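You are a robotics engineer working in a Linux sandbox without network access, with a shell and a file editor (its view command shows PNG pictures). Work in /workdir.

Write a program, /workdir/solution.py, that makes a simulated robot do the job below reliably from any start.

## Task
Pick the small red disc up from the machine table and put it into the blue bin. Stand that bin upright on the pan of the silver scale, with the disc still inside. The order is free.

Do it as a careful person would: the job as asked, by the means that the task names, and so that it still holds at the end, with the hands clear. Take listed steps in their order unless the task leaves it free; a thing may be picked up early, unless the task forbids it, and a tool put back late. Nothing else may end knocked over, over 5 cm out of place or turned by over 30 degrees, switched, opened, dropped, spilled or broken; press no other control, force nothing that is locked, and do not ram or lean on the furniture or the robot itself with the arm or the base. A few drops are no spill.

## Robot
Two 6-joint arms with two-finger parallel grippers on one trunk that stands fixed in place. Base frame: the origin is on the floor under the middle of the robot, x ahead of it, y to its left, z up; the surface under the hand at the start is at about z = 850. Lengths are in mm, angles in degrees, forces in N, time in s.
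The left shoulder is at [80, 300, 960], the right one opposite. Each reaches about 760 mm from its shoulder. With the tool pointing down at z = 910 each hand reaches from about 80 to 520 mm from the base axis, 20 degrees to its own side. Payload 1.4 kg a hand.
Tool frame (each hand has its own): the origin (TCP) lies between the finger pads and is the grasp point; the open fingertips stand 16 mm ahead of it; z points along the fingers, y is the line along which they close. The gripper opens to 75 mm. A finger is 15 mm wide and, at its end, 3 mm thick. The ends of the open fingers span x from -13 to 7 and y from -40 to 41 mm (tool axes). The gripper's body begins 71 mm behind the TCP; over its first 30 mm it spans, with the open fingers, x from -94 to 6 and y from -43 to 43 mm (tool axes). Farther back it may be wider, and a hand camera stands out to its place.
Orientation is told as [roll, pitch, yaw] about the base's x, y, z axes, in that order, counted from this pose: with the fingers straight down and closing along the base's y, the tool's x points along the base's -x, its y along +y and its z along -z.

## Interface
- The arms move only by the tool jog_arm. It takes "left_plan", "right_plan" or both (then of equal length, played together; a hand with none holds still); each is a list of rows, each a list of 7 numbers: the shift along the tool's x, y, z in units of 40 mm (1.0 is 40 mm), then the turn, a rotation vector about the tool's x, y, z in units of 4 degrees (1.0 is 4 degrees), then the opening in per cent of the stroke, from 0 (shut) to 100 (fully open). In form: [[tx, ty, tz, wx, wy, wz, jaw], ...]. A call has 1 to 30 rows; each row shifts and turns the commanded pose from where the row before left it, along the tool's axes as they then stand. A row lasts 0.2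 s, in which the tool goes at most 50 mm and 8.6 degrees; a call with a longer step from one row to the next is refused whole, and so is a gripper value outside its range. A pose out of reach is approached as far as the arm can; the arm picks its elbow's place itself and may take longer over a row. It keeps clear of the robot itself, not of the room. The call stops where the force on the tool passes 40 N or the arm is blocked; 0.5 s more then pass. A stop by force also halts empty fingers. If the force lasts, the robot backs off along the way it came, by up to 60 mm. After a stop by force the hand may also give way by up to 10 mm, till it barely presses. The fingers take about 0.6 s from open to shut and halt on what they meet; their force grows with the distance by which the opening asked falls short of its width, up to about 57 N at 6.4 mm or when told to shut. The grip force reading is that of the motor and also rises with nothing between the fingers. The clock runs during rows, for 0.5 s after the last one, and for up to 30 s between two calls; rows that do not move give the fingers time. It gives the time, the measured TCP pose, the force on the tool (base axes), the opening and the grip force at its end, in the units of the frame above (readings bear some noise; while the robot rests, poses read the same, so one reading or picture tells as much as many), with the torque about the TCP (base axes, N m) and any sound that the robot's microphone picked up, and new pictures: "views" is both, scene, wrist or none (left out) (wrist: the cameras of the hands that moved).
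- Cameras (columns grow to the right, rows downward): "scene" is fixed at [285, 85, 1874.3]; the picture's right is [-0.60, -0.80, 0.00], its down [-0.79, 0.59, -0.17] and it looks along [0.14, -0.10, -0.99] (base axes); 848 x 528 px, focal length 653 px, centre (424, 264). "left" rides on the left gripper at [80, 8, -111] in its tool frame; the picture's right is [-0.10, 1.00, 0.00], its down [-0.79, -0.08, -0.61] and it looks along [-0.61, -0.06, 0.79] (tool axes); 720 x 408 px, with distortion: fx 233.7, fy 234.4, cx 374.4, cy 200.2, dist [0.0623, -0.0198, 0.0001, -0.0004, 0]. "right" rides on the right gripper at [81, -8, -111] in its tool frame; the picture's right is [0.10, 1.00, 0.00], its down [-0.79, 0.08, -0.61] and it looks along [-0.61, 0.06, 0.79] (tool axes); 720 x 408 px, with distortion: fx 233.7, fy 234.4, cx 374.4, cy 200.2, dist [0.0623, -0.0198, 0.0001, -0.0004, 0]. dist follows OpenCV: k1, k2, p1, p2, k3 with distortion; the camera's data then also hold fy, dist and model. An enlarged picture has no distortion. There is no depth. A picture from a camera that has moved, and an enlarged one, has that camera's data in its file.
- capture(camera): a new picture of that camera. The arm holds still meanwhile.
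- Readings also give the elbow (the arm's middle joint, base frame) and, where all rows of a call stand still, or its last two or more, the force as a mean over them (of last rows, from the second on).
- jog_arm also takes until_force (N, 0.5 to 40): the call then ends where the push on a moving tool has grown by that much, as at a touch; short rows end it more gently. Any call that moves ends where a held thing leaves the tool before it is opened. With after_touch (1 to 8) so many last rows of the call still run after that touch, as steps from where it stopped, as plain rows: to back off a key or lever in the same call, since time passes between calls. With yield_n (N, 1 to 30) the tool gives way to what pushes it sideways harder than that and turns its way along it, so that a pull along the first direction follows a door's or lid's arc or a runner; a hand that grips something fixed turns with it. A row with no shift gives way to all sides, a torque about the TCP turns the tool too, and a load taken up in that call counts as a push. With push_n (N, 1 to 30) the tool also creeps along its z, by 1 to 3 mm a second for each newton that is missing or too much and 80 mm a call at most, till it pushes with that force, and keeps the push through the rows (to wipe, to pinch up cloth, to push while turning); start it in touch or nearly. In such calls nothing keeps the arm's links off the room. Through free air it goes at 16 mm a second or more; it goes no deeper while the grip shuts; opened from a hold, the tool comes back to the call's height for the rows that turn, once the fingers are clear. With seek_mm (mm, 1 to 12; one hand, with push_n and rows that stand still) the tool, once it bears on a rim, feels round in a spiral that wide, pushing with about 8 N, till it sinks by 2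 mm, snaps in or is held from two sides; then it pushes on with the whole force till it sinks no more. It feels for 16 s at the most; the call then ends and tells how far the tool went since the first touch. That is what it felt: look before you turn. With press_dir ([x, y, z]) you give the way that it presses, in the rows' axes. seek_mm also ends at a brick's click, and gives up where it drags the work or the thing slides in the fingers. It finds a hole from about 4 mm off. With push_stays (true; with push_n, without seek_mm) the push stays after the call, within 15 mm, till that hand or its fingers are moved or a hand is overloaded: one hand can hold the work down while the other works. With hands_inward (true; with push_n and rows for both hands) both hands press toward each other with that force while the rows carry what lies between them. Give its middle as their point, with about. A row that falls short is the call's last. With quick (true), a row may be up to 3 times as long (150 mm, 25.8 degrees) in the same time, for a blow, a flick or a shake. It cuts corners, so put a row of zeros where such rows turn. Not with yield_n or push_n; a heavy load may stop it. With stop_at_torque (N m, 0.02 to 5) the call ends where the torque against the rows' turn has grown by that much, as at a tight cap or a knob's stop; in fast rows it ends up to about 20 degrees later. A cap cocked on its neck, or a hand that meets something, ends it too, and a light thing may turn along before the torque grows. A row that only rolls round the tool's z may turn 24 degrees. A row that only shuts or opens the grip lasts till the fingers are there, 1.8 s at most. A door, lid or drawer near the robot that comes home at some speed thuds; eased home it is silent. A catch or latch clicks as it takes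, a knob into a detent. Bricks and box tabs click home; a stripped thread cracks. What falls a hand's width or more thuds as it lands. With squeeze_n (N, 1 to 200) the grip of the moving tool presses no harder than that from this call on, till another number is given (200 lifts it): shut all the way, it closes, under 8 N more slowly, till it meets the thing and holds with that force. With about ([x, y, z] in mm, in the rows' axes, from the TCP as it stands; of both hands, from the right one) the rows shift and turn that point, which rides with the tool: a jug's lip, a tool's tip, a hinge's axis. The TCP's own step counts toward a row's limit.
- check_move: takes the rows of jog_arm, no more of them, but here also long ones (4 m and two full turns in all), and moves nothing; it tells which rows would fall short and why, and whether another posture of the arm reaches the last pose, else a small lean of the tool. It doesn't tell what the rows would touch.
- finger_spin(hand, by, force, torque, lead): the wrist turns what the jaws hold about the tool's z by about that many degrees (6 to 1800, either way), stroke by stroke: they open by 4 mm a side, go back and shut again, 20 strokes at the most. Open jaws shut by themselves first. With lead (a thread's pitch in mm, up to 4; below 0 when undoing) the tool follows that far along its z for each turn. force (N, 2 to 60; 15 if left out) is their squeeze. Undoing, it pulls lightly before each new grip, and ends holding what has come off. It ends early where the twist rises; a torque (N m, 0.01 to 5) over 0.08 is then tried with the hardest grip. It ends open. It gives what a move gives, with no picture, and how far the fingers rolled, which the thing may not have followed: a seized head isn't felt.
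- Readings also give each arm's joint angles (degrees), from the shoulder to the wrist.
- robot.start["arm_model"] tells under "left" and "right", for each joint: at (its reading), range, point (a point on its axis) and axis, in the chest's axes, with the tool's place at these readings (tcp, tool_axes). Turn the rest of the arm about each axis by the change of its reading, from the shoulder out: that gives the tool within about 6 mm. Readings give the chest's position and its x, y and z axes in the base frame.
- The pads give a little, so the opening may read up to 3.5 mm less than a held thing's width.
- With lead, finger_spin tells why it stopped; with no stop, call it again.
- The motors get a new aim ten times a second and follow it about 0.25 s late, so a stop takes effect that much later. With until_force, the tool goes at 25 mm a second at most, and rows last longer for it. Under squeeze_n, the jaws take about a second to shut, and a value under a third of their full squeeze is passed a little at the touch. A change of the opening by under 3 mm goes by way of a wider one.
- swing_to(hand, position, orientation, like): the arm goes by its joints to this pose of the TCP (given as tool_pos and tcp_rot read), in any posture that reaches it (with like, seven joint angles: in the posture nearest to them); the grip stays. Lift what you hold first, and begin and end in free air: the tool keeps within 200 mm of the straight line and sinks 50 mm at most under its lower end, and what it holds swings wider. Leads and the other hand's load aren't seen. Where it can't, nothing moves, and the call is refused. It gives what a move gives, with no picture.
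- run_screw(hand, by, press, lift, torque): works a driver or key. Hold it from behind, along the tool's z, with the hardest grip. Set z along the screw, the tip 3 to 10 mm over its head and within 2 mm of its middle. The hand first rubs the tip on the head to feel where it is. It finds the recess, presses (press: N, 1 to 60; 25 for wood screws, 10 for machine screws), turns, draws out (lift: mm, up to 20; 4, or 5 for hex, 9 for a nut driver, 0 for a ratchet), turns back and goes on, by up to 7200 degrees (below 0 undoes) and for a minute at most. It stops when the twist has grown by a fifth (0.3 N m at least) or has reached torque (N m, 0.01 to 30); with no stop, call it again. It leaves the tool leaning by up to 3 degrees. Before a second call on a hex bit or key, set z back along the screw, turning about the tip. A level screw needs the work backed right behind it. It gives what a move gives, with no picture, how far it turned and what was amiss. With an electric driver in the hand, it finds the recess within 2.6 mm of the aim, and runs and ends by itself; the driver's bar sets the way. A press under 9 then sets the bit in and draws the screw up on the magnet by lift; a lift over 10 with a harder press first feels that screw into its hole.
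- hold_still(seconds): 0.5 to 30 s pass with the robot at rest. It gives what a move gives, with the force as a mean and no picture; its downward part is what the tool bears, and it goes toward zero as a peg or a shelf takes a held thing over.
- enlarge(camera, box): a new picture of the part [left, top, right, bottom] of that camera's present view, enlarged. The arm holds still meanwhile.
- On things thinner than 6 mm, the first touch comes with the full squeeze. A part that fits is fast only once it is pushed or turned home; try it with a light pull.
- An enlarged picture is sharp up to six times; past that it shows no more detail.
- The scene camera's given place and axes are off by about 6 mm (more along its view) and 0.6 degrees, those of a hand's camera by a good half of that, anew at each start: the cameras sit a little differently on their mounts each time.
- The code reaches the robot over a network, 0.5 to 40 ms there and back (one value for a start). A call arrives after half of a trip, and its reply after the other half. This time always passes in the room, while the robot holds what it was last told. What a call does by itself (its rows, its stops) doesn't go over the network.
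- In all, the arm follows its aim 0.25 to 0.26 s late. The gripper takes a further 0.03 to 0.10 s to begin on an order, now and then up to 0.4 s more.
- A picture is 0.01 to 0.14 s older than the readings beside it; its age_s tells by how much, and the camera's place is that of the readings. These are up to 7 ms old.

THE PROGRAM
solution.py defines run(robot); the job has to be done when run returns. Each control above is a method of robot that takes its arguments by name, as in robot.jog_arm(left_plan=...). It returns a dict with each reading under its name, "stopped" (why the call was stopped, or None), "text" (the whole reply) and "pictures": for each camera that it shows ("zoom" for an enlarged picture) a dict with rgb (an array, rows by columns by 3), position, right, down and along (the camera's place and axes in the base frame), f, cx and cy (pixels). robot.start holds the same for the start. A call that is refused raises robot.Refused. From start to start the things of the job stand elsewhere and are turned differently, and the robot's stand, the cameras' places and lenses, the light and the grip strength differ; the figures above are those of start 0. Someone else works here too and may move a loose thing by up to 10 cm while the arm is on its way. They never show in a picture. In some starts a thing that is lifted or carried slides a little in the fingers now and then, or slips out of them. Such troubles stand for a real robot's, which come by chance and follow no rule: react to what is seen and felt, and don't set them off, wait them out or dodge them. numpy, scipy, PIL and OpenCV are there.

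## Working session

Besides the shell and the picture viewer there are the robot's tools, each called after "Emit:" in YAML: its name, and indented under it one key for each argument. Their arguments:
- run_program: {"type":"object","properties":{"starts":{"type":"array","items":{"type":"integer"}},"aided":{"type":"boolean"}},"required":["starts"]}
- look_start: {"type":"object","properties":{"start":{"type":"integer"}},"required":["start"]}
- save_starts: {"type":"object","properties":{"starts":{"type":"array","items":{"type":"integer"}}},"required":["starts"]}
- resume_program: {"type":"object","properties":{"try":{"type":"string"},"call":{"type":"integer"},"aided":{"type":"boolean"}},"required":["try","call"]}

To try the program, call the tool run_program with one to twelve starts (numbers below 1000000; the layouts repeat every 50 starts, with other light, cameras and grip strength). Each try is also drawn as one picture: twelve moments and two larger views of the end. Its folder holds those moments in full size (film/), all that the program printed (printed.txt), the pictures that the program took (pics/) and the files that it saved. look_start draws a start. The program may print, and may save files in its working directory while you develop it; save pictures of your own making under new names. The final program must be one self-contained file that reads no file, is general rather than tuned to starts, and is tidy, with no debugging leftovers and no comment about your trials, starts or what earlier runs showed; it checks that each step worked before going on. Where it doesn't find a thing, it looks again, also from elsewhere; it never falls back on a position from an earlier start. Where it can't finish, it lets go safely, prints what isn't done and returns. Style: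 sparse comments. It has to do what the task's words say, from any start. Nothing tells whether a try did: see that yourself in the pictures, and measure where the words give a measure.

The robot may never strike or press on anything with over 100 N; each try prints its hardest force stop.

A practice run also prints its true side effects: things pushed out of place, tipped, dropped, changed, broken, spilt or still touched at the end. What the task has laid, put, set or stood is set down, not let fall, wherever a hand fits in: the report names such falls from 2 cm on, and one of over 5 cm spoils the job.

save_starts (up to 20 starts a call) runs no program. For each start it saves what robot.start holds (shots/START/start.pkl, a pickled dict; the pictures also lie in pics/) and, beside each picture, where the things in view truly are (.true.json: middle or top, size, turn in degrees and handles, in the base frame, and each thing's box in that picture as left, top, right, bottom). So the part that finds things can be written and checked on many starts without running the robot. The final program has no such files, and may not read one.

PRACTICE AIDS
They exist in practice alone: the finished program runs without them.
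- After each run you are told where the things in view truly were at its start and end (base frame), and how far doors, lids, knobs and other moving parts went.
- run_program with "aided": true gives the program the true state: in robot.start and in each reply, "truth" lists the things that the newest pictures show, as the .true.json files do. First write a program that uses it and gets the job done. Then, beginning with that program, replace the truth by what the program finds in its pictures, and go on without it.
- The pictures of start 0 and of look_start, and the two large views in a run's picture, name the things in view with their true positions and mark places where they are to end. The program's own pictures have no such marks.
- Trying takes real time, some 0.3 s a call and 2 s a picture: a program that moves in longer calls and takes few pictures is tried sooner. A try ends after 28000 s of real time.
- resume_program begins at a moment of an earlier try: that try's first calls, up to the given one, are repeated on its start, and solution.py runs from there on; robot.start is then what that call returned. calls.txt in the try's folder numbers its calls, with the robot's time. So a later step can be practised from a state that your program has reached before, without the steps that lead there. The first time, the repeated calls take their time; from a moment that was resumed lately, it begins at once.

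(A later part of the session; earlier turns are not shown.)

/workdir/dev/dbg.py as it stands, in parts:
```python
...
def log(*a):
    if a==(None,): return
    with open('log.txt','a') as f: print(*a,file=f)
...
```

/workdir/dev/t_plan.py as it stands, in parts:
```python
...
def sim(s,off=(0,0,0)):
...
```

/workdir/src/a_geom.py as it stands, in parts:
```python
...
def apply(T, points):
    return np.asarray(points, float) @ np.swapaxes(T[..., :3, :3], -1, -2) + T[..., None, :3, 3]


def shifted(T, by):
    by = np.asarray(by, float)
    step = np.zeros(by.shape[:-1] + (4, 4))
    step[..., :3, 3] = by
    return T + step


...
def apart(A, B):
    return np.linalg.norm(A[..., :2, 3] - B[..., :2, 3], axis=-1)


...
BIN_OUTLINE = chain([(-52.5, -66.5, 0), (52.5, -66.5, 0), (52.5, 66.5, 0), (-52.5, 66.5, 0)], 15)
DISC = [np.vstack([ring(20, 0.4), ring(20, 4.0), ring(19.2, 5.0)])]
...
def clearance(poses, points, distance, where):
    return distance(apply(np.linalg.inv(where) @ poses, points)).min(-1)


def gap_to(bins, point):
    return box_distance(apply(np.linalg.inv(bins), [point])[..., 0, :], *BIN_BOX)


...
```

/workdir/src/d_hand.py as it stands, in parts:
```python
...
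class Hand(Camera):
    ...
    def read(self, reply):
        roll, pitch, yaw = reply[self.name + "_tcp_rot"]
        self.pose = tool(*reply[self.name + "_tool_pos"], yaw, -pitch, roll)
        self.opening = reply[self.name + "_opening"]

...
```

```bash
cd /workdir; sed -n 7,41p runs/025_start86/log.txt | cut -c1-200; echo ...; sed -n 61,130p runs/025_start86/log.txt | cut -c1-200
```

```text
SURVEY bin [497.7  39.1 850.0] 137.7 0.0 disc [632.5 124.0 850.0] [array([554.6, 294.0])] off pan 247.6
STEP disc left 3.2 [627.4 127.0 867.1 -30.0  35.0   0.0]
   left t 18.9 14 cmd [587.6 149.9 973.1 -30.0  35.0   0.0] err [-1.5  4.0  4.2  0.5  0.0  0.2] m26 F [-12.9, 3.6, -4.7] op 67.8 0.1  
nolens left
disc left [632.5 130.7 838.1] [0.4 3.4 0.0] 0.98 85
   offset [ -0.0   6.6 -11.9] [0.4 3.4 0.0]
   STRAY [0.0 0.0] gap 87
   left t 21.3 7 cmd [612.2 143.6 886.1 -29.2  31.9  -1.5] err [-2.6  1.8  2.5  0.3 -0.3  0.0] m23 F [-6.7, 1.6, -0.1] op 67.8 0.1  
nolens left
   STRAY [0.0 0.0] gap 87
disc left [639.1 130.4 841.4] [ 0.0  3.5 -0.0] 0.99 96
   left t 23.1 4 cmd [635.7 133.3 868.7 -28.9  32.0  -2.0] err [-3.3  3.4 -0.2  0.3 -0.9 -0.1] m4 F [-3.0, 1.4, 0.3] op 67.8 0.2  
   left t 24.0 2 cmd [638.6 130.3 869.0 -28.9  32.0  -2.0] err [-6.4  4.2 -9.4  0.5 -2.1 -0.6] m1 F [-5.3, 1.8, -1.0] op 67.8 0.1  
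   left t 24.9 2 cmd [641.7 129.2 877.2 -28.9  32.0  -2.0] err [ 0.7  2.4  9.9 -0.1  1.8  0.6] m-5 F [-5.3, 2.0, 0.3] op 67.8 0.0  
   left t 26.1 3 cmd [637.0 130.5 864.3 -28.9  32.0  -2.0] err [-0.5  2.6  0.3  0.0  0.7  0.2] m3 F [-8.1, 2.3, -2.1] op 67.8 0.0  
lens left [ 6.4 -1.4 -1.1] op 67.8 blue [0.0, 0.0]
disc left [641.5 130.4 843.3] [-0.0  3.5 -0.0] 0.98 83
   left t 27.2 2 cmd [638.4 130.7 869.8 -28.9  32.0  -2.0] err [-2.5  2.1 -0.6  0.0  0.5  0.2] m1 F [2.0, -0.6, 0.9] op 67.8 0.0  
   left t 28.2 2 cmd [640.3 131.2 871.2 -28.9  32.0  -2.0] err [-5.2  1.9 -5.2  0.2 -0.4  0.0] m-1 F [-6.4, 1.8, -0.7] op 67.8 0.2  
   left t 29.1 2 cmd [642.4 131.4 874.5 -28.9  32.0  -2.0] err [ -8.0   2.7 -12.1   0.4  -1.6  -0.4] m-4 F [5.8, -1.8, 0.7] op 67.8 0.1  
   left t 30.0 2 cmd [644.2 131.1 878.6 -28.9  32.0  -2.0] err [ 0.8  0.5 10.8 -0.2  2.4  0.8] m-7 F [-4.0, 1.1, 1.2] op 67.8 0.0  
   left t 31.1 2 cmd [640.7 131.9 869.3 -28.9  32.0  -2.0] err [0.1 0.9 1.7 0.0 1.4 0.5] m-1 F [-0.5, 0.5, -1.7] op 67.8 0.1  
   left t 32.2 3 cmd [640.7 131.9 860.7 -28.9  32.0  -2.0] err [-3.1  1.4  1.4  0.1  0.4  0.2] m1 F [-8.5, 1.9, -1.7] op 67.8 0.1  
   left t 33.1 2 cmd [640.7 131.9 855.7 -28.9  32.0  -2.0] err [-2.6  1.4  7.8  0.0  1.0  0.4] m2 F [2.7, -0.4, 0.9] op 67.8 0.0  
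   left t 34.0 2 cmd [640.7 131.9 850.7 -28.9  32.0  -2.0] err [-3.7  1.4  8.5  0.1  0.6  0.2] m3 F [-7.0, 1.7, 0.3] op 67.8 0.0  
   left t 35.1 2 cmd [640.7 131.9 845.7 -28.9  32.0  -2.0] err [-0.9  1.4 13.7  0.0  1.4  0.4] m5 F [6.8, -1.0, 4.1] op 67.8 0.1  
disc left [639.5 132.4 841.1] [-0.0  3.5 -0.0] 0.98 75
   MISS [4.6 0.4] z -0.1 tilt 35
   left t 36.7 5 cmd [639.3 133.4 890.7 -28.9  32.0  -2.0] err [ -8.5   2.6 -17.5   0.6  -1.8  -0.6] m-6 F [5.5, -1.1, -2.7] op 67.8 0.1  
   left t 37.9 3 cmd [635.5 134.5 870.7 -28.9  32.0  -2.0] err [-0.5 -0.1  6.9  0.0  1.4  0.4] m4 F [-2.4, 1.0, -0.3] op 67.8 0.0  
   left t 38.8 2 cmd [636.0 134.7 864.5 -28.9  32.0  -2.0] err [ 0.2 -0.1  6.1  0.1  1.5  0.4] m5 F [-15.5, 3.7, -1.3] op 67.8 0.0  
lens left [ 5.9 -1.0 -1.4] op 67.8 blue [0.0, 0.0]
disc left [646.1 131.4 848.8] [-0.7  1.8 -0.0] 0.98 55
   left t 40.1 2 cmd [639.6 135.4 869.6 -28.9  32.0  -2.0] err [-4.0  0.5 -1.6  0.4 -0.2 -0.1] m1 F [-3.6, 0.2, 1.4] op 67.8 0.1  
   left t 41.0 2 cmd [643.7 135.1 877.0 -28.9  32.0  -2.0] err [-8.5  1.2 -7.4  0.5 -1.2 -0.3] m-5 F [-1.3, -0.5, 1.9] op 67.8 0.1  
...
STEP disc left 4.8 [627.4 128.3 866.8 -40.0  40.0   0.0]
   left t 68.5 16 cmd [592.6 167.4 974.3 -38.6  37.1  -2.3] err [1.3 1.6 9.5 0.2 0.7 0.6] m23 F [6.3, -0.7, 4.7] op 67.8 0.1  
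lens left [ 6.2 -1.0 -1.0] op 67.8 blue [0.0, 0.0]
disc left [625.5 130.5 836.8] [-0.4  3.8 -0.0] 0.99 103
   offset [ -7.0   6.4 -13.2] [-0.4  3.8 -0.0]
   STRAY [0.0 0.0] gap 87
   left t 70.9 7 cmd [605.7 149.9 882.4 -37.9  37.3  -3.4] err [ 2.3  2.2  9.8 -0.5  0.8  0.9] m44 F [0.2, -0.1, 2.6] op 67.8 0.0  
   STRAY [0.0 0.0] gap 87
disc left [632.5 130.7 838.0] [-0.1  3.7 -0.0] 0.99 93
   left t 72.7 4 cmd [629.1 135.0 865.0 -38.1  37.2  -3.1] err [-1.1  1.5  4.6 -0.2  0.5 -0.0] m24 F [-8.9, 2.7, -1.3] op 67.8 0.0  
disc left [635.0 131.4 840.0] [ 0.1  3.9 -0.0] 0.99 73
   left t 73.8 2 cmd [632.4 134.4 862.7 -38.1  37.2  -3.1] err [-0.4  0.5  4.9 -0.2  0.6 -0.0] m22 F [-15.0, 3.6, -0.6] op 67.8 0.1  
   left t 74.7 2 cmd [632.4 134.4 857.1 -38.1  37.2  -3.1] err [ 0.1  0.8  7.7 -0.2  0.5 -0.0] m23 F [-6.5, 1.5, -0.2] op 67.8 0.0  
   left t 75.6 2 cmd [632.4 134.4 852.1 -38.1  37.2  -3.1] err [ 1.8  0.2 11.0 -0.4  1.0  0.3] m24 F [3.7, 0.3, 3.2] op 67.8 0.0  
disc left [635.5 131.8 840.2] [ 0.2  3.9 -0.0] 0.99 68
   MISS [15.1 -0.2] z 4.8 tilt 40
   left t 77.1 4 cmd [632.9 135.8 887.0 -38.1  37.2  -3.1] err [-1.8 -0.6 -7.9  0.3 -0.7 -0.8] m15 F [-11.2, 2.5, -2.6] op 67.8 0.1  
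   left t 78.3 3 cmd [624.8 141.6 867.0 -38.1  37.2  -3.1] err [-3.3 -1.3 -7.8  0.5 -0.8 -0.8] m29 F [5.5, -0.8, -0.1] op 67.8 0.1  
   left t 79.2 2 cmd [627.8 142.9 874.1 -38.1  37.2  -3.1] err [-1.7 -1.8 -5.3  0.4 -0.4 -0.5] m24 F [3.3, -2.1, -2.0] op 67.8 0.1  
disc left [635.8 134.6 840.4] [ 0.2  4.0 -0.0] 0.99 66
   left t 80.3 2 cmd [627.4 146.2 872.8 -38.1  37.2  -3.1] err [-0.6 -2.0 -4.0  0.5 -0.4 -0.3] m26 F [0.1, -1.1, -0.4] op 67.8 0.0  
   left t 81.5 3 cmd [627.4 146.2 857.4 -38.1  37.2  -3.1] err [ 0.8 -1.3  4.6  0.3  0.2  0.1] m30 F [2.1, -0.3, 2.2] op 67.8 0.1  
   left t 82.4 2 cmd [627.4 146.2 852.4 -38.1  37.2  -3.1] err [ 0.7 -1.3  6.5  0.2  0.3  0.1] m31 F [-7.4, 0.8, 0.1] op 67.8 0.0  
   left t 83.3 2 cmd [627.4 146.2 847.4 -38.1  37.2  -3.1] err [ 1.2 -1.4  9.8  0.1  0.6  0.3] m32 F [1.6, -0.2, 3.8] op 67.8 0.1  
   left t 84.2 2 cmd [627.4 146.2 842.4 -38.1  37.2  -3.1] err [ 1.1 -1.7 14.7  0.1  0.8  0.1] m33 F [5.8, -1.1, 4.9] op 67.7 0.1  
disc left [635.8 132.7 839.3] [-0.1  3.8 -0.0] 0.99 73
   MISS [-8.0  3.7] z -0.2 tilt 40
   left t 85.9 5 cmd [633.7 139.0 887.3 -38.1  37.2  -3.1] err [ 1.9  0.6  4.9 -0.1  0.7  0.1] m14 F [-5.0, 1.5, -0.1] op 67.8 0.1  
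   left t 87.1 3 cmd [627.9 140.1 867.4 -38.1  37.2  -3.1] err [ 0.1  0.8 -1.3  0.2 -0.1 -0.4] m26 F [2.8, -0.8, 0.5] op 67.8 0.1  
disc left [634.9 131.5 840.6] [ 0.1  3.9 -0.0] 0.99 66
   left t 88.2 2 cmd [626.9 136.6 868.7 -38.1  37.2  -3.1] err [ 0.1  1.8 -2.8  0.1 -0.2 -0.4] m26 F [3.2, 0.3, -0.9] op 67.8 0.1  
   left t 89.3 3 cmd [626.9 136.6 857.6 -38.1  37.2  -3.1] err [ 0.5  1.4  2.3 -0.0  0.2 -0.2] m29 F [2.1, 0.6, 1.5] op 67.8 0.0  
   left t 90.2 2 cmd [626.9 136.6 852.6 -38.1  37.2  -3.1] err [ 1.6  1.5  6.6 -0.1  0.5 -0.0] m30 F [6.1, 0.1, 2.0] op 67.8 0.1  
   left t 91.2 2 cmd [626.9 136.6 847.6 -38.1  37.2  -3.1] err [ 1.2  0.7  9.3 -0.1  0.6  0.1] m31 F [3.1, 0.2, 4.1] op 67.7 0.0  
   left t 92.1 2 cmd [626.9 136.6 842.6 -38.1  37.2  -3.1] err [ 1.1  0.8 14.3 -0.1  0.7  0.1] m32 F [5.5, 0.4, 5.4] op 67.7 0.0  
disc left [635.5 130.7 839.3] [-0.0  3.9 -0.0] 0.98 66
   MISS [-5.5 -0.4] z -0.5 tilt 40
   left t 93.8 5 cmd [632.8 135.9 887.5 -38.1  37.2  -3.1] err [-0.9  0.9  0.2  0.1  0.1 -0.2] m15 F [-0.4, 0.9, -0.5] op 67.9 0.1  
   left t 94.9 3 cmd [629.6 135.0 867.6 -38.1  37.2  -3.1] err [ 0.7  0.7  4.8 -0.2  0.5 -0.0] m23 F [7.4, 0.2, 0.9] op 67.9 0.1  
disc left [634.7 131.4 840.4] [ 0.2  3.9 -0.0] 0.99 67
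   left t 96.2 3 cmd [629.6 135.0 857.5 -38.1  37.2  -3.1] err [ 2.1  0.6 10.3 -0.3  0.9  0.2] m26 F [0.0, -0.3, 2.0] op 67.9 0.0  
   left t 97.2 2 cmd [629.6 135.0 852.5 -38.1  37.2  -3.1] err [ 2.7  0.1 11.9 -0.4  1.0  0.3] m27 F [-0.8, 1.1, 2.3] op 67.9 0.0  
   left t 98.1 2 cmd [629.6 135.0 847.5 -38.1  37.2  -3.1] err [ 2.4  0.2 11.1 -0.3  0.9  0.2] m28 F [-0.9, 0.9, 2.6] op 67.9 0.1  
   left t 99.0 2 cmd [629.6 135.0 842.5 -38.1  37.2  -3.1] err [ 2.2 -0.2 14.4 -0.3  0.9  0.2] m29 F [3.7, 0.2, 3.9] op 67.9 0.1  
disc left [636.3 130.5 839.3] [-0.1  3.8 -0.0] 0.98 66
   MISS [-1.6 -0.3] z -0.5 tilt 40
   left t 100.7 4 cmd [629.6 135.0 842.5 -38.1  37.2  -3.1] err [ 4.1 -1.5 14.4 -0.3  1.4  0.2] m29 F [-1.9, 1.1, 2.8] op 38.5 56.4  
   left t 102.0 4 cmd [629.6 135.0 872.5 -38.1  37.2  -3.1] err [-1.4  0.2 -7.5  0.3 -0.5 -0.7] m22 F [0.6, 0.3, -0.9] op 38.5 55.9  
   left t 104.7 10 cmd [484.9  47.0 980.4 -41.8  23.3  -9.7] err [-0.8  1.5 -7.1  0.0 -0.8 -0.2] m14 F [-1.1, -0.1, -2.5] op 38.5 56.1  
bin left [490.6  51.7 847.8] [0.4 4.7] 136.9 0.91 448 2
   offset [-7.2 12.6 -2.2] [ 0.4  4.7 -0.7]
   left t 106.4 4 cmd [491.4  52.3 952.4 -42.2  18.2 -10.6] err [-3.9 -1.1 -4.8  0.1 -1.2 -0.4] m3 F [7.9, -4.0, 2.9] op 38.5 56.3  
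   left t 107.3 2 cmd [495.0  53.2 956.7 -42.2  18.2 -10.6] err [-0.3 -2.5 10.4 -0.1  1.7  0.6] m-2 F [-1.9, -0.1, 2.4] op 38.5 55.7  
   left t 108.5 3 cmd [492.0  54.6 943.5 -42.2  18.2 -10.6] err [ 1.7 -2.7  0.1 -0.1  0.7  0.3] m7 F [-5.3, 0.5, -2.5] op 38.5 55.7  
   left t 109.5 2 cmd [490.5  54.9 949.6 -42.2  18.2 -10.6] err [-0.4 -1.3  0.1 -0.0 -0.2 -0.0] m6 F [7.3, -3.7, 2.1] op 38.5 56.1  
bin left [495.7  51.1 850.8] [0.1 4.7] 137.2 0.86 415 2
   left t 111.3 4 cmd [493.6  52.3 919.5 -41.7  16.4 -11.2] err [-0.7  0.0  2.5 -0.2  0.1  0.1] m8 F [3.5, -2.1, 0.7] op 38.5 55.9  
bin left [496.8  51.1 850.3] [0.1 4.7] 137.2 0.86 395 2
   left t 113.0 3 cmd [492.9  52.4 897.1 -41.7  16.4 -11.2] err [-4.6  1.0 -2.7 -0.1 -0.8 -0.2] m17 F [-8.2, 3.7, -3.6] op 38.5 55.6  
   left t 113.9 2 cmd [497.0  51.5 899.5 -41.7  16.4 -11.2] err [-0.4 -1.1  4.3 -0.2  0.6  0.2] m12 F [-13.3, 5.8, -2.7] op 38.5 55.9  
   left t 114.8 2 cmd [493.7  53.2 893.4 -41.7  16.4 -11.2] err [-0.2 -1.8 -0.4 -0.1  0.1  0.1] m18 F [3.9, -1.9, 1.1] op 38.5 56.4  
bin left [496.1  51.8 849.0] [-0.1  4.7] 137.0 0.88 384 2
   left t 116.4 3 cmd [490.7  53.3 877.8 -41.8  16.6 -11.4] err [-0.8 -0.6 -4.0  0.0 -0.6  0.0] m26 F [6.8, -2.7, 0.6] op 38.5 56.3  
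   left t 117.4 2 cmd [491.5  53.8 881.4 -41.8  16.6 -11.4] err [-1.3 -0.9 -7.6  0.0 -0.6  0.0] m25 F [-0.7, -0.9, -1.5] op 38.5 55.8  
   left t 118.3 2 cmd [491.9  54.1 885.0 -41.8  16.6 -11.4] err [-2.3 -0.6 -9.1  0.1 -0.9 -0.1] m23 F [0.4, -1.2, -2.0] op 38.5 55.9  
   RELEASE miss 2.2 [ 0.9  0.5 -2.0]
   left t 119.8 4 cmd [491.9  54.1 885.0 -41.8  16.6 -11.4] err [-2.4 -0.5 -9.0  0.1 -0.9  0.0] m23 F [1.6, -1.5, -0.5] op 47.5 0.0  
   left t 121.8 7 cmd [497.7  53.5 963.5 -42.1  20.5 -10.5] err [ -4.2   0.5 -19.0   0.2  -3.2  -0.9] m2 F [9.1, -5.2, -0.6] op 47.5 0.1  
   left t 126.0 18 cmd [ 270.0  440.0 1000.0   20.0   10.0    0.0] err [ 1.0 -1.5  1.4  0.1  0.1 -0.0] m33 F [-2.9, -2.7, -1.9] op 47.5 0.1  
scale [('0.53', array([ 609.0, -182.1,   -0.0])), ('0.52', array([ 609.2, -182.2,    0.0]))]
```

```bash
cd /workdir; cat dev/t_plan.py; ls shots | wc -l
```

```text
import time; t0=time.time()
exec(open('src/a_geom.py').read()+open('src/b_plan.py').read())
import json,sys
log=print
class Stub:
    def __init__(s,name,offset=(0,0,0)): s.name=name; s.offset=np.array(offset,float); s.failures=[]
    def reach(s,T): return reach(s.name,shifted(T,s.offset))
def ang(T):
    r=Rotation.from_matrix((T@FINGERS_DOWN)[:3,:3]).as_euler('xyz',degrees=True); return f"y{r[2]:.0f} t{-r[1]:.0f} r{r[0]:.0f}"
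def layout(s):
    d={x['name']:x for x in json.load(open(f'shots/{s}/pics/000_scene.true.json'))['things']}
    P=lambda n:pose(*d[n]['centre'][:2],850,d[n]['yaw'] if n=='blue bin' else 0)
    p=d['parts scale pan']
    return Layout(P('blue bin'),pose(*p['top'],p['yaw']+90),P('red disc'),[P('black disc')])
def sim(s,off=(0,0,0)):
    import io,contextlib
    H=[Stub(n,off) for n in HANDS]
    L=layout(s); out=[]; t0=time.time()
    for i in range(6):
        if L.disc_in_bin() and L.bin_on_pan(): break
        b=io.StringIO()
        with contextlib.redirect_stdout(b): what,c=plan_next(H,L)
        if b.getvalue(): out.append(b.getvalue().strip())
        if not np.isfinite(c.cost): out.append('STUCK'); break
        if what=='disc':
            out.append(f"disc {c.hand.name[0]} {ang(c.grip)} -> {ang(L.bin@c.goal)} m{c.hand.reach(L.bin@c.goal):.0f}"); L.disc=L.bin@pose(z=3)
        else:
            inside=L.disc_in_bin()
            out.append(f"bin {c.hand.name[0]} {ang(L.bin@c.grip)} {np.round(c.grip[:2,3]).astype(int)} d{apart(L.bin,c.goal):.0f} turn{wrap(yaw_of(c.goal)-yaw_of(L.bin)):.0f} m{c.hand.reach(c.goal@c.grip):.0f} {'PAN%.0f'%apart(c.goal,L.scale) if c.goal[2,3]>860 else ''}"); L.bin=c.goal
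            if inside: L.disc=L.bin@pose(z=3)
    return f'{s} {time.time()-t0:.1f}s '+' | '.join(out)
if __name__=='__main__':
    from multiprocessing import Pool
    from functools import partial
    off=eval(sys.argv[1]) if len(sys.argv)>1 else (0,0,0)
    for r in Pool(2).map(partial(sim,off=off),eval(sys.argv[2]) if len(sys.argv)>2 else range(40),1): print(r)
80
```

```bash
cd /workdir; cat > /tmp/mv.py <<'EOF'
import glob,re,numpy as np
num=lambda s:[float(x) for x in re.findall(r'-?\d+\.?\d*',s)]
np.set_printoptions(suppress=True,precision=0,linewidth=200)
for r in sorted(glob.glob('runs/01[7-9]*')+glob.glob('runs/02*')):
    try: L=open(r+'/log.txt').read().split('\n')
    except: continue
    last=None; moved=False; sc=None
    for l in L:
        if l.startswith('scale') and 'array' in l: sc=np.array(num(l)[1:4])
        if l.startswith('RETRY') and 'no longer' in l: moved=True
        if l.startswith('SURVEY'):
            n=num(l); cur=np.array([n[0:2],n[5:7]])
            if moved and last is not None:
                d=cur-last; k=int(np.linalg.norm(d[0])<20)
                if np.linalg.norm(d[k])>30: print(r[5:],['bin','disc'][k],last[k],'->',cur[k],d[k],'rel pan',cur[k]-sc[:2],'other',cur[1-k], 'dyaw %.0f'%(n[3]-lastyaw))
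            last=cur; moved=False; lastyaw=n[3]
EOF
python /tmp/mv.py
```

```text
017_start17 disc [451. 250.] -> [471. 190.] [ 20. -60.] rel pan [-86. 352.] other [530.  83.] dyaw 0
017_start19 disc [644. 206.] -> [528.  66.] [-116. -139.] rel pan [-137.  221.] other [526.  86.] dyaw 0
017_start27 disc [438. 158.] -> [351. 206.] [-87.  48.] rel pan [-114.  420.] other [439.  46.] dyaw 0
017_start5 bin [521. -15.] -> [474.  54.] [-47.  69.] rel pan [-341.  148.] other [502. 216.] dyaw -0
018_start32 bin [ 534. -124.] -> [ 598. -100.] [64. 23.] rel pan [ 42. 206.] other [596. -93.] dyaw -4
018_start39 disc [415. -97.] -> [408. -28.] [-8. 69.] rel pan [-100.  387.] other [ 517. -118.] dyaw 0
019_start29 disc [548. 327.] -> [525. 285.] [-24. -42.] rel pan [  4. 459.] other [455.  -8.] dyaw 0
019_start30 disc [478. 242.] -> [521. 170.] [ 43. -72.] rel pan [-36. 289.] other [418.  76.] dyaw 0
019_start36 bin [483.  66.] -> [557.  14.] [ 74. -52.] rel pan [-48. 192.] other [628. 128.] dyaw -1
019_start36 bin [557.  14.] -> [460. 125.] [-97. 111.] rel pan [-145.  303.] other [479. 121.] dyaw -12
019_start37 bin [498. -45.] -> [440. -78.] [-57. -33.] rel pan [ -7. 190.] other [482. 189.] dyaw 5
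020_start1 disc [487. 172.] -> [461. 113.] [-26. -59.] rel pan [-129.  275.] other [519.  24.] dyaw 0
020_start12 disc [586. 231.] -> [605. 158.] [ 19. -74.] rel pan [ 46. 375.] other [518.  13.] dyaw 0
020_start4 disc [385. 125.] -> [360. 208.] [-25.  83.] rel pan [-147.  469.] other [502. -36.] dyaw 0
020_start8 disc [362.  27.] -> [360.  96.] [-3. 68.] rel pan [-140.  382.] other [523. -23.] dyaw 0
021_start6 bin [ 430. -194.] -> [ 411. -148.] [-19.  47.] rel pan [-90. 226.] other [500. -62.] dyaw 4
022_start50 disc [500. 220.] -> [525. 283.] [24. 62.] rel pan [ 26. 520.] other [479. -40.] dyaw 0
022_start54 disc [387. 118.] -> [443.  60.] [ 56. -57.] rel pan [-67. 326.] other [504. -42.] dyaw 0
022_start55 bin [509.  -9.] -> [518.  57.] [ 9. 66.] rel pan [-282.  145.] other [490. 219.] dyaw -2
023_start23 disc [506. 223.] -> [490. 305.] [-16.  82.] rel pan [-133.  428.] other [531.  54.] dyaw 0
023_start58 disc [364.  20.] -> [413.  54.] [49. 34.] rel pan [-96. 351.] other [526. -28.] dyaw 0
023_start61 disc [395. 174.] -> [479. 150.] [ 85. -24.] rel pan [-75. 317.] other [463.  28.] dyaw 0
023_start65 disc [473. 145.] -> [500. 191.] [27. 46.] rel pan [-96. 396.] other [479.  18.] dyaw 0
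023_start66 disc [587. 147.] -> [626.  59.] [ 39. -88.] rel pan [ 13. 309.] other [476.  29.] dyaw 0
023_start67 disc [458. 252.] -> [498. 172.] [ 40. -80.] rel pan [-68. 328.] other [537.  86.] dyaw 0
024_start55 bin [509.  -9.] -> [601. -25.] [ 92. -16.] rel pan [-200.   63.] other [490. 219.] dyaw 0
024_start70 disc [508.  97.] -> [535.  12.] [ 27. -85.] rel pan [ 38. 326.] other [ 404. -110.] dyaw 0
024_start72 disc [562. 282.] -> [514. 196.] [-48. -87.] rel pan [-43. 368.] other [587.  35.] dyaw 0
024_start72 disc [514. 196.] -> [592.  30.] [  78. -166.] rel pan [ 35. 202.] other [587.  35.] dyaw 0
024_start74 bin [588.  49.] -> [511. 109.] [-77.  60.] rel pan [-46. 263.] other [455. 174.] dyaw 3
024_start77 disc [445. 156.] -> [540. 155.] [95. -0.] rel pan [ 66. 369.] other [446.  44.] dyaw 0
025_start81 bin [508.  11.] -> [590.  54.] [82. 44.] rel pan [-18. 240.] other [459. 229.] dyaw 4
025_start82 disc [486.  11.] -> [391.   2.] [-95.  -9.] rel pan [-167.  297.] other [ 536. -110.] dyaw -0
025_start83 disc [528. 199.] -> [622. 232.] [94. 33.] rel pan [-41. 390.] other [552.  48.] dyaw -0
025_start83 disc [622. 232.] -> [563.  87.] [ -59. -144.] rel pan [-100.  245.] other [556.  84.] dyaw 0
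025_start88 bin [ 554. -153.] -> [ 602. -212.] [ 48. -59.] rel pan [ 54. 175.] other [560.  41.] dyaw -2
```

```bash
cd /workdir; cat > dev/t_fuzz.py <<'EOF'
import sys
sys.argv,my=sys.argv[:1],sys.argv[1:]
exec(open('dev/t_plan.py').read().split("if __name__")[0])
base=layout
def layout(key):
    s,seed=key; rng=np.random.default_rng(s*1000+seed); L=base(s)
    for _ in range(200):
        a=rng.uniform(0,2*np.pi); d=rng.uniform(50,100)*np.array([np.cos(a),np.sin(a),0])
        M=replace(L,disc=shifted(L.disc,d)) if seed%2 else replace(L,bin=shifted(L.bin,d))
        to=np.linalg.inv(L.scale)
        pts=np.vstack([apply(to@M.bin,BIN_OUTLINE),apply(to@M.disc,DISC[0])]); old=np.vstack([apply(to@L.bin,BIN_OUTLINE),apply(to@L.disc,DISC[0])])
        if pts[:,0].max()>max(old[:,0].max(),125) or pts[:,0].min()<-215: continue
        if gap_to(M.bin,M.disc[:3,3])<25 or gap_to(M.bin,M.others[0][:3,3])<25 or apart(M.disc,M.others[0])<45: continue
        if clearance(M.bin,BIN_OUTLINE,scale_distance,M.scale)<5 or clearance(M.disc,DISC[0],scale_distance,M.scale)<5: continue
        return M
    return L
def one(key):
    L=layout(key); return sim(key)+'   || bin %s disc %s gap %.0f'%(np.round(L.bin[:2,3]),np.round(L.disc[:2,3]),gap_to(L.bin,L.disc[:3,3]))
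if __name__=='__main__':
    from multiprocessing import Pool
    R=Pool(2).map(one,[(s,k) for s in range(40) for k in range(*eval(my[0]))],1)
    print(len(R),'stuck',sum('STUCK' in r for r in R))
    for r in R:
        if 'STUCK' in r or r.count('| bin')+r.count('s bin')>2 : print(r)
EOF
time OMP_NUM_THREADS=1 OPENBLAS_NUM_THREADS=1 python dev/t_fuzz.py 0,8
```

```text
320 stuck 5
(0, 1) 3.2s direct inf staged 0.9 | bin l y-67 t30 r-0 [-48   0] d35 turn-23 m59  | disc l y0 t20 r0 -> y0 t30 r0 m34 | bin r y90 t20 r0 [-48   0] d210 turn0 m41 PAN0   || bin [514. -27.] disc [570. 309.] gap 256
(0, 3) 3.2s direct inf staged 0.8 | bin l y-67 t30 r-0 [-48   0] d35 turn-23 m59  | disc l y0 t15 r0 -> y0 t30 r0 m34 | bin r y90 t20 r0 [-48   0] d210 turn0 m41 PAN0   || bin [514. -27.] disc [563. 264.] gap 211
(0, 5) 3.1s direct 9.2 staged 0.8 | bin l y-67 t30 r-0 [-48   0] d35 turn-23 m59  | disc l y-20 t15 r0 -> y0 t30 r0 m34 | bin r y90 t20 r0 [-48   0] d210 turn0 m41 PAN0   || bin [514. -27.] disc [541. 147.] gap 92
(1, 0) 3.6s direct inf staged 2.5 | bin l y-39 t35 r0 [-48   0] d70 turn-51 m75  | disc l y0 t15 r0 -> y0 t30 r0 m49 | bin r y90 t35 r0 [-48   0] d202 turn-15 m40 PAN0   || bin [571.  21.] disc [488. 175.] gap 96
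(1, 3) 3.3s direct inf staged 0.9 | bin l y-39 t30 r0 [48  0] d0 turn54 m66  | disc l y-10 t15 r0 -> y-75 t30 r0 m31 | bin r y15 t30 r0 [-48   0] d205 turn-15 m40 PAN0   || bin [514.  30.] disc [512. 233.] gap 122
(1, 4) 5.2s direct inf staged 2.6 | bin l y-39 t40 r-0 [48  0] d35 turn54 m80  | disc l y0 t15 r0 -> y-75 t30 r8 m33 | bin r y15 t35 r0 [-48   0] d198 turn-15 m61 PAN0   || bin [571.  30.] disc [488. 175.] gap 89
(1, 5) 3.4s direct inf staged 1.0 | bin l y-39 t30 r0 [48  0] d0 turn54 m66  | disc l y-10 t20 r0 -> y-75 t30 r0 m31 | bin r y15 t30 r0 [-48   0] d205 turn-15 m40 PAN0   || bin [514.  30.] disc [572. 223.] gap 134
(1, 6) 5.3s direct inf staged 2.9 | bin l y-39 t40 r-0 [48  0] d49 turn54 m75  | disc l y0 t15 r0 -> y-75 t30 r8 m28 | bin r y15 t35 r0 [-48   0] d197 turn-15 m61 PAN0   || bin [578.  67.] disc [488. 175.] gap 71
(1, 7) 3.4s direct inf staged 1.0 | bin l y-39 t30 r0 [48  0] d0 turn54 m66  | disc l y-10 t20 r0 -> y-75 t30 r0 m31 | bin r y15 t30 r0 [-48   0] d205 turn-15 m40 PAN0   || bin [514.  30.] disc [570. 214.] gap 126
(3, 1) 2.3s direct inf staged inf | STUCK   || bin [534.   4.] disc [712. 105.] gap 129
(3, 3) 3.3s direct inf staged inf | STUCK   || bin [534.   4.] disc [719. 186.] gap 176
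(3, 4) 4.7s direct inf staged 4.6 | bin l y-1 t25 r0 [ 0 62] d35 turn-14 m32  | disc l y-30 t35 r0 -> y-15 t30 r-0 m39 | bin r y75 t40 r0 [-48   0] d265 turn-60 m31 PAN0   || bin [532.  62.] disc [632. 150.] gap 52
(3, 6) 5.5s direct inf staged 10.7 | bin l y-1 t40 r-0 [ 8 62] d35 turn1 m63  | direct 8.6 staged 7.5 | disc l y-20 t35 r-0 -> y0 t30 r-8 m14 | bin r y90 t45 r0 [-48 -16] d244 turn-90 m50 PAN0   || bin [597.  18.] disc [632. 150.] gap 66
(5, 0) 12.9s direct 64.7 staged 20.0 | bin l y-73 t45 r0 [48  0] d70 turn88 m42  | direct 18.1 staged 18.1 | disc l y-10 t15 r0 -> y-75 t30 r-0 m40 | direct 17.7 staged 17.7 | bin r y15 t65 r0 [-48 -44] d301 turn15 m17 PAN26 | direct 8.8 staged inf | bin r y30 t75 r0 [-48 -44] d26 turn0 m20 PAN0   || bin [580.   8.] disc [497. 216.] gap 157
(5, 1) 12.5s direct 61.5 staged 19.1 | bin l y-73 t30 r-0 [48  0] d70 turn58 m74  | direct 18.2 staged 18.2 | disc l y-10 t15 r0 -> y-105 t30 r0 m53 | direct 17.8 staged 17.8 | bin r y-15 t65 r0 [-48 -44] d347 turn45 m17 PAN26 | direct 8.8 staged inf | bin r y30 t75 r0 [-48 -44] d26 turn0 m20 PAN0   || bin [516. -15.] disc [497. 216.] gap 160
(5, 2) 10.5s direct 60.4 staged 19.0 | bin l y-73 t35 r0 [48  0] d0 turn73 m45  | direct 18.1 staged 18.1 | disc l y-10 t15 r0 -> y-90 t30 r-0 m35 | direct 17.7 staged 17.7 | bin r y-0 t65 r0 [-48 -44] d310 turn30 m17 PAN26 | direct 8.8 staged inf | bin r y30 t75 r0 [-48 -44] d26 turn0 m20 PAN0   || bin [512.  43.] disc [497. 216.] gap 103
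(5, 3) 12.1s direct 61.5 staged 19.1 | bin l y-73 t30 r-0 [48  0] d70 turn58 m74  | direct 18.2 staged 18.2 | disc l y-10 t15 r0 -> y-105 t30 r0 m53 | direct 17.8 staged 17.8 | bin r y-15 t65 r0 [-48 -44] d347 turn45 m17 PAN26 | direct 8.8 staged inf | bin r y30 t75 r0 [-48 -44] d26 turn0 m20 PAN0   || bin [516. -15.] disc [497. 216.] gap 160
(5, 4) 8.7s direct 63.6 staged 19.8 | bin l y-73 t40 r0 [48  0] d70 turn88 m37  | direct 18.1 staged 18.1 | disc l y10 t15 r-0 -> y-75 t30 r-0 m44 | direct 17.7 staged 17.7 | bin r y15 t65 r0 [-48 -44] d309 turn15 m17 PAN26 | direct 8.8 staged inf | bin r y30 t75 r0 [-48 -44] d26 turn0 m20 PAN0   || bin [580.  22.] disc [497. 216.] gap 143
(5, 5) 12.0s direct 61.5 staged 19.1 | bin l y-73 t30 r-0 [48  0] d70 turn58 m74  | direct 18.2 staged 18.2 | disc l y-10 t15 r0 -> y-105 t30 r0 m53 | direct 17.8 staged 17.8 | bin r y-15 t65 r0 [-48 -44] d347 turn45 m17 PAN26 | direct 8.8 staged inf | bin r y30 t75 r0 [-48 -44] d26 turn0 m20 PAN0   || bin [516. -15.] disc [497. 216.] gap 160
(5, 6) 9.8s direct 62.3 staged 19.5 | bin l y-73 t35 r0 [48  0] d70 turn73 m58  | direct 18.1 staged 18.1 | disc l y-10 t15 r0 -> y-90 t30 r-0 m43 | direct 17.7 staged 17.7 | bin r y-0 t65 r0 [-48 -44] d321 turn30 m17 PAN26 | direct 8.8 staged inf | bin r y30 t75 r0 [-48 -44] d26 turn0 m20 PAN0   || bin [561.  14.] disc [497. 216.] gap 145
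(5, 7) 10.9s direct 61.5 staged 19.1 | bin l y-73 t30 r-0 [48  0] d70 turn58 m74  | direct 18.2 staged 18.2 | disc l y-10 t15 r0 -> y-105 t30 r0 m53 | direct 17.8 staged 17.8 | bin r y-15 t65 r0 [-48 -44] d347 turn45 m17 PAN26 | direct 8.8 staged inf | bin r y30 t75 r0 [-48 -44] d26 turn0 m20 PAN0   || bin [516. -15.] disc [497. 216.] gap 160
(7, 2) 4.4s direct 11.3 staged 3.0 | bin l y-13 t30 r0 [-48   0] d70 turn43 m36  | disc l y-10 t20 r0 -> y-60 t30 r0 m26 | bin r y30 t45 r0 [48  0] d248 turn-30 m40 PAN0   || bin [564. 140.] disc [582. 238.] gap 47
(7, 6) 2.2s direct 9.9 staged 3.9 | bin l y-13 t35 r0 [48  0] d49 turn-77 m45  | disc l y0 t20 r0 -> y-0 t30 r0 m45 | bin r y-0 t45 r0 [-8 62] d263 turn0 m35 PAN0   || bin [590. 118.] disc [582. 238.] gap 63
(9, 2) 4.9s direct inf staged 2.4 | bin l y-62 t45 r0 [48  0] d105 turn62 m62  | disc l y-20 t15 r0 -> y-90 t30 r0 m33 | bin r y-0 t30 r-0 [48  0] d241 turn0 m32 PAN0   || bin [602.   6.] disc [457. 176.] gap 152
(10, 1) 4.2s direct inf staged 2.1 | bin l y-5 t40 r-0 [48  0] d78 turn35 m85  | disc l y-60 t20 r0 -> y-60 t30 r0 m53 | bin r y30 t35 r0 [-48   0] d220 turn-30 m44 PAN0   || bin [581.   9.] disc [444. 166.] gap 124
(10, 3) 3.7s direct inf staged 1.7 | bin l y-5 t40 r-0 [48  0] d78 turn35 m85  | disc l y-50 t20 r0 -> y-60 t30 r0 m53 | bin r y30 t35 r0 [-48   0] d220 turn-30 m44 PAN0   || bin [581.   9.] disc [429. 165.] gap 133
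(10, 5) 3.3s direct inf staged 2.2 | bin l y-5 t40 r-0 [48  0] d78 turn35 m79  | disc l y0 t15 r0 -> y-60 t30 r0 m34 | bin r y30 t45 r0 [-48   0] d241 turn-30 m83 PAN0   || bin [581.   9.] disc [478. 309.] gap 246
(10, 6) 2.9s direct inf staged 2.4 | bin l y-5 t45 r0 [48  0] d105 turn20 m102  | disc l y-10 t15 r0 -> y-75 t30 r0 m31 | bin r y15 t40 r-0 [-48   0] d242 turn-15 m64 PAN0   || bin [636.  75.] disc [462. 245.] gap 158
(10, 7) 3.3s direct inf staged 2.6 | bin l y-5 t40 r-0 [48  0] d49 turn50 m31  | disc l y20 t15 r-0 -> y-45 t30 r-0 m33 | bin r y45 t40 r-0 [48  0] d207 turn-45 m36 PAN0   || bin [581.   9.] disc [485. 198.] gap 135
(12, 2) 2.1s direct inf staged 2.1 | bin l y-55 t40 r-0 [48  0] d78 turn55 m68  | disc l y-10 t20 r0 -> y-90 t30 r0 m36 | bin r y-0 t35 r0 [48  0] d274 turn0 m97 PAN0   || bin [587.  25.] disc [586. 242.] gap 133
(13, 0) 3.8s direct inf staged 6.7 | bin l y0 t40 r-0 [-48   0] d49 turn15 m37  | disc l y-70 t25 r0 -> y-75 t30 r16 m21 | bin r y15 t45 r0 [48  0] d237 turn-15 m44 PAN0   || bin [615.  49.] disc [524. 127.] gap 36
(13, 1) 3.8s direct inf staged 9.8 | bin l y-0 t50 r0 [-48 -16] d78 turn15 m86  | disc l y-50 t30 r0 -> y-75 t30 r16 m20 | bin r y15 t50 r0 [ 48 -16] d285 turn-15 m79 PAN0   || bin [642.   0.] disc [599. 187.] gap 135
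(13, 4) 3.6s direct inf staged 8.7 | bin r y0 t60 r0 [ 48 -16] d144 turn15 m124  | disc l y10 t15 r-0 -> y-75 t30 r16 m23 | bin r y15 t45 r0 [48  0] d221 turn-15 m44 PAN0   || bin [705. -45.] disc [524. 127.] gap 165
(13, 5) 3.7s direct inf staged 3.4 | bin l y-0 t50 r0 [-48 -16] d126 turn15 m93  | disc l y10 t15 r-0 -> y-75 t30 r0 m38 | bin r y15 t45 r0 [48  0] d305 turn-15 m44 PAN0   || bin [642.   0.] disc [485. 205.] gap 177
(13, 6) 4.6s direct inf staged 8.7 | bin l y0 t60 r0 [-48 -16] d144 turn15 m72  | disc l y-70 t20 r0 -> y-75 t30 r16 m26 | bin r y15 t45 r0 [48  0] d231 turn-15 m44 PAN0   || bin [708.  37.] disc [524. 127.] gap 123
(13, 7) 3.5s direct inf staged 5.5 | bin l y-0 t50 r0 [-48 -16] d78 turn15 m91  | disc l y-10 t15 r0 -> y-75 t25 r16 m26 | bin r y15 t45 r0 [48  0] d260 turn-15 m44 PAN0   || bin [642.   0.] disc [528. 195.] gap 150
(16, 2) 2.5s direct inf staged 2.2 | bin l y-89 t25 r0 [48  0] d70 turn-1 m44  | disc l y-30 t25 r0 -> y-0 t30 r0 m46 | bin r y-0 t30 r0 [ 0 62] d289 turn0 m31 PAN0   || bin [488.  54.] disc [582. 124.] gap 42
(18, 3) 2.1s direct inf staged 2.2 | bin r y85 t20 r0 [48  0] d126 turn-25 m82  | disc l y-10 t25 r0 -> y-30 t30 r-0 m30 | bin r y60 t20 r0 [-48   0] d294 turn-60 m64 PAN0   || bin [ 530. -195.] disc [589. 173.] gap 306
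(19, 0) 2.1s direct inf staged 8.9 | bin l y-56 t40 r0 [-48   0] d49 turn-34 m33  | disc l y-20 t35 r-0 -> y0 t30 r-8 m29 | bin r y90 t60 r0 [-48   0] d249 turn-90 m65 PAN0   || bin [610.  39.] disc [642. 200.] gap 80
(19, 2) 2.6s direct inf staged 5.3 | bin l y-56 t35 r0 [-48   0] d49 turn-34 m41  | disc l y-10 t35 r0 -> y0 t30 r0 m25 | bin r y90 t45 r0 [-48   0] d232 turn-75 m30 PAN0   || bin [583.  79.] disc [642. 200.] gap 64
(19, 4) 2.6s direct inf staged 11.3 | bin l y34 t50 r0 [ 8 62] d35 turn-49 m89  | disc l y-10 t35 r0 -> y-15 t30 r-8 m13 | bin r y75 t50 r0 [-48   0] d223 turn-60 m49 PAN0   || bin [618.  49.] disc [642. 200.] gap 69
(19, 6) 3.0s direct inf staged 4.7 | bin l y-56 t20 r-0 [-48   0] d111 turn-34 m47  | disc l y-20 t35 r-0 -> y0 t30 r0 m61 | bin r y90 t45 r0 [-48   0] d267 turn-75 m30 PAN0   || bin [551. 169.] disc [642. 200.] gap 40
(23, 0) 3.8s direct inf staged 4.2 | bin l y-11 t45 r0 [-8 62] d70 turn-49 m110  | disc l y20 t15 r-0 -> y-60 t30 r0 m39 | bin r y30 t45 r0 [-48   0] d213 turn-30 m67 PAN0   || bin [616.  92.] disc [495. 241.] gap 110
(24, 1) 3.1s direct inf staged 2.1 | bin l y36 t45 r0 [48  0] d70 turn-21 m98  | disc l y-10 t15 r0 -> y-75 t30 r0 m36 | bin r y15 t35 r0 [-48   0] d209 turn-15 m88 PAN0   || bin [587.  51.] disc [447. 253.] gap 193
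(24, 3) 3.2s direct inf staged 3.7 | bin l y36 t45 r0 [48  0] d111 turn-36 m112  | disc l y-90 t20 r0 -> y-90 t30 r0 m36 | bin r y-0 t25 r0 [-48   0] d186 turn0 m47 PAN0   || bin [587.  51.] disc [518. 142.] gap 62
(25, 2) 3.3s direct inf staged 7.7 | bin r y22 t40 r-0 [48  0] d78 turn-22 m43  | disc l y-80 t25 r0 -> y-90 t30 r16 m27 | bin r y-0 t45 r0 [48  0] d290 turn0 m44 PAN0   || bin [601. -56.] disc [538. 125.] gap 139
(25, 3) 3.6s direct 8.7 staged 3.9 | bin r y22 t30 r-0 [-48   0] d70 turn23 m35  | disc l y-40 t30 r-0 -> y-45 t30 r0 m29 | bin r y45 t45 r0 [-48   0] d290 turn-45 m37 PAN0   || bin [533. -70.] disc [604. 161.] gap 160
(26, 0) 1.6s direct inf staged inf | STUCK   || bin [592. -36.] disc [591. 117.] gap 100
(26, 1) 14.0s direct inf staged 12.7 | bin l y-0 t35 r0 [48  0] d0 turn30 m37  | direct 11.6 staged 9.7 | disc l y-30 t45 r-0 -> y-60 t30 r8 m29 | bin r y30 t45 r0 [-48   0] d242 turn-30 m44 PAN0   || bin [545.  20.] disc [683.  89.] gap 74
(26, 2) 6.8s direct inf staged 4.7 | bin r y-0 t25 r0 [-48   0] d35 turn15 m36  | disc l y-20 t30 r-0 -> y-75 t30 r8 m30 | bin r y15 t45 r0 [-48   0] d229 turn-15 m44 PAN0   || bin [517. -49.] disc [591. 117.] gap 113
(26, 3) 8.9s direct inf staged 8.0 | bin r y-0 t40 r-0 [-48   0] d0 turn45 m34  | disc l y-20 t45 r0 -> y-45 t30 r-0 m24 | bin r y45 t45 r0 [-48   0] d242 turn-45 m44 PAN0   || bin [545.  20.] disc [679. 138.] gap 94
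(26, 4) 1.3s direct inf staged inf | STUCK   || bin [622.  14.] disc [591. 117.] gap 50
(26, 5) 6.1s direct inf staged 6.2 | bin r y-0 t40 r-0 [-48   0] d0 turn45 m34  | disc l y-30 t40 r-0 -> y-45 t30 r-0 m24 | bin r y45 t45 r0 [-48   0] d242 turn-45 m44 PAN0   || bin [545.  20.] disc [651. 150.] gap 87
(26, 6) 1.4s direct inf staged inf | STUCK   || bin [606.  13.] disc [591. 117.] gap 51
(26, 7) 5.7s direct inf staged 5.8 | bin l y-0 t35 r0 [48  0] d35 turn45 m34  | disc l y-30 t40 r-0 -> y-45 t30 r-0 m38 | bin r y45 t45 r0 [-48   0] d273 turn-45 m44 PAN0   || bin [545.  20.] disc [653. 176.] gap 112
(31, 0) 2.9s direct inf staged 1.3 | bin l y-39 t35 r0 [48  0] d35 turn54 m89  | disc l y-10 t15 r0 -> y-75 t30 r0 m34 | bin r y15 t35 r0 [-48   0] d263 turn-15 m50 PAN0   || bin [557.  57.] disc [457. 220.] gap 114
(31, 1) 3.0s direct inf staged 1.3 | bin l y-39 t30 r0 [48  0] d35 turn54 m76  | disc l y20 t15 r-0 -> y-75 t30 r0 m41 | bin r y15 t35 r0 [-48   0] d251 turn-15 m50 PAN0   || bin [506.   3.] disc [514. 249.] gap 166
(31, 2) 2.6s direct inf staged 1.6 | bin l y-39 t35 r0 [48  0] d35 turn69 m66  | disc l y-10 t15 r0 -> y-60 t30 r0 m43 | bin r y30 t35 r0 [-48   0] d249 turn-30 m50 PAN0   || bin [557.  42.] disc [457. 220.] gap 125
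(31, 3) 2.5s direct inf staged 1.2 | bin l y-39 t30 r0 [48  0] d35 turn54 m76  | disc l y-10 t15 r0 -> y-75 t30 r0 m41 | bin r y15 t35 r0 [-48   0] d251 turn-15 m50 PAN0   || bin [506.   3.] disc [536. 205.] gap 129
(31, 4) 3.5s direct inf staged 1.5 | bin l y-39 t35 r0 [48  0] d35 turn54 m96  | disc l y-10 t15 r0 -> y-75 t30 r0 m43 | bin r y15 t35 r0 [-48   0] d262 turn-15 m50 PAN0   || bin [545.  52.] disc [457. 220.] gap 110
(31, 5) 5.6s direct inf staged 1.7 | bin l y-39 t30 r0 [48  0] d0 turn39 m62  | disc l y0 t15 r0 -> y-90 t30 r8 m35 | bin r y-0 t35 r0 [-48   0] d219 turn0 m50 PAN0   || bin [506.   3.] disc [495. 141.] gap 55
(31, 6) 2.7s direct inf staged 1.8 | bin l y-39 t35 r0 [-48   0] d78 turn39 m57  | disc l y-10 t15 r0 -> y-90 t30 r0 m32 | bin r y-0 t35 r0 [-48   0] d263 turn0 m50 PAN0   || bin [571.  14.] disc [457. 220.] gap 156
(33, 0) 3.3s direct inf staged 6.6 | bin l y-77 t45 r-0 [-8 62] d49 turn77 m29  | disc l y0 t15 r0 -> y-0 t30 r-8 m33 | bin r y90 t50 r0 [48  0] d230 turn-75 m38 PAN0   || bin [593.  74.] disc [538. 195.] gap 78
(33, 1) 3.9s direct inf staged 7.1 | bin l y13 t35 r0 [48  0] d35 turn17 m38  | disc l y-60 t30 r0 -> y-60 t30 r8 m25 | bin r y30 t45 r0 [-48   0] d234 turn-30 m26 PAN0   || bin [563.  12.] disc [519. 133.] gap 75
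(33, 2) 2.1s direct inf staged 7.5 | bin r y13 t60 r0 [48  0] d78 turn77 m58  | disc l y0 t15 r0 -> y-0 t30 r-8 m32 | bin r y90 t50 r0 [48  0] d231 turn-75 m38 PAN0   || bin [629.   6.] disc [538. 195.] gap 152
(33, 3) 5.0s direct inf staged 6.4 | bin r y13 t45 r-0 [48  0] d49 turn77 m48  | disc l y-30 t30 r-0 -> y-0 t30 r0 m51 | bin r y90 t50 r0 [48  0] d252 turn-75 m38 PAN0   || bin [563.  12.] disc [615. 172.] gap 93
(33, 5) 3.4s direct inf staged 7.1 | bin r y13 t45 r-0 [48  0] d35 turn77 m61  | disc l y-30 t35 r0 -> y-0 t30 r0 m33 | bin r y90 t50 r0 [48  0] d224 turn-75 m38 PAN0   || bin [563.  12.] disc [623. 149.] gap 71
(33, 6) 5.2s direct inf staged 9.7 | bin r y13 t60 r0 [-48   0] d78 turn47 m27  | disc l y-60 t25 r0 -> y-30 t30 r-0 m22 | bin r y60 t50 r0 [48  0] d251 turn-45 m38 PAN0   || bin [649.  38.] disc [538. 195.] gap 125
(33, 7) 3.9s direct inf staged 5.8 | bin l y13 t35 r0 [48  0] d35 turn17 m38  | disc l y-60 t25 r0 -> y-60 t30 r8 m25 | bin r y30 t45 r0 [-48   0] d234 turn-30 m26 PAN0   || bin [563.  12.] disc [519. 143.] gap 85
(35, 0) 3.7s direct inf staged 4.6 | bin r y3 t45 r0 [48  0] d49 turn87 m58  | disc l y-10 t15 r0 -> y-0 t30 r0 m31 | bin r y90 t45 r0 [48  0] d258 turn-75 m40 PAN0   || bin [566. -22.] disc [546. 200.] gap 171
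(35, 4) 2.8s direct inf staged 2.8 | bin r y3 t35 r0 [48  0] d70 turn57 m56  | disc l y-10 t15 r0 -> y-30 t30 r-0 m31 | bin r y60 t45 r0 [-48   0] d250 turn-60 m42 PAN0   || bin [534. -65.] disc [546. 200.] gap 212
(36, 1) 12.8s direct inf staged 4.8 | bin r y48 t30 r0 [48  0] d49 turn42 m82  | disc l y-30 t40 r-0 -> y-0 t30 r0 m82 | bin r y90 t40 r0 [48  0] d238 turn-15 m34 PAN0   || bin [494.  44.] disc [623.  68.] gap 47
(36, 2) 3.3s direct inf staged 5.8 | bin r y48 t45 r0 [48  0] d49 turn42 m53  | disc l y-30 t35 r0 -> y-0 t30 r-8 m31 | bin r y90 t40 r0 [48  0] d195 turn-15 m34 PAN0   || bin [575.  41.] disc [630. 131.] gap 38
(36, 4) 8.2s direct inf staged 4.1 | bin l y48 t25 r-0 [48  0] d78 turn-48 m64  | disc l y-30 t35 r0 -> y-90 t30 r0 m30 | bin r y-0 t35 r0 [-48   0] d230 turn0 m48 PAN0   || bin [526.  91.] disc [630. 131.] gap 32
(36, 6) 7.5s direct 10.6 staged 3.0 | bin l y48 t20 r-0 [48  0] d70 turn-18 m51  | disc l y-10 t35 r0 -> y-60 t30 r0 m66 | bin r y30 t35 r0 [-48   0] d243 turn-30 m48 PAN0   || bin [493. 106.] disc [630. 131.] gap 55
(38, 3) 3.0s direct inf staged 9.7 | bin r y-14 t25 r0 [-48   0] d126 turn74 m34  | disc l y-30 t45 r-0 -> y-30 t30 r-0 m28 | bin r y60 t25 r0 [48  0] d347 turn-60 m54 PAN0   || bin [ 560. -166.] disc [651.  22.] gap 152
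(38, 7) 2.8s direct inf staged 5.0 | bin r y-14 t20 r-0 [-48   0] d157 turn14 m50  | disc l y-20 t35 r-0 -> y-90 t30 r8 m34 | bin r y-0 t25 r0 [-48   0] d381 turn0 m34 PAN0   || bin [ 560. -166.] disc [627. 131.] gap 252
real	4m57.382s
user	9m3.461s
sys	0m35.368s
```

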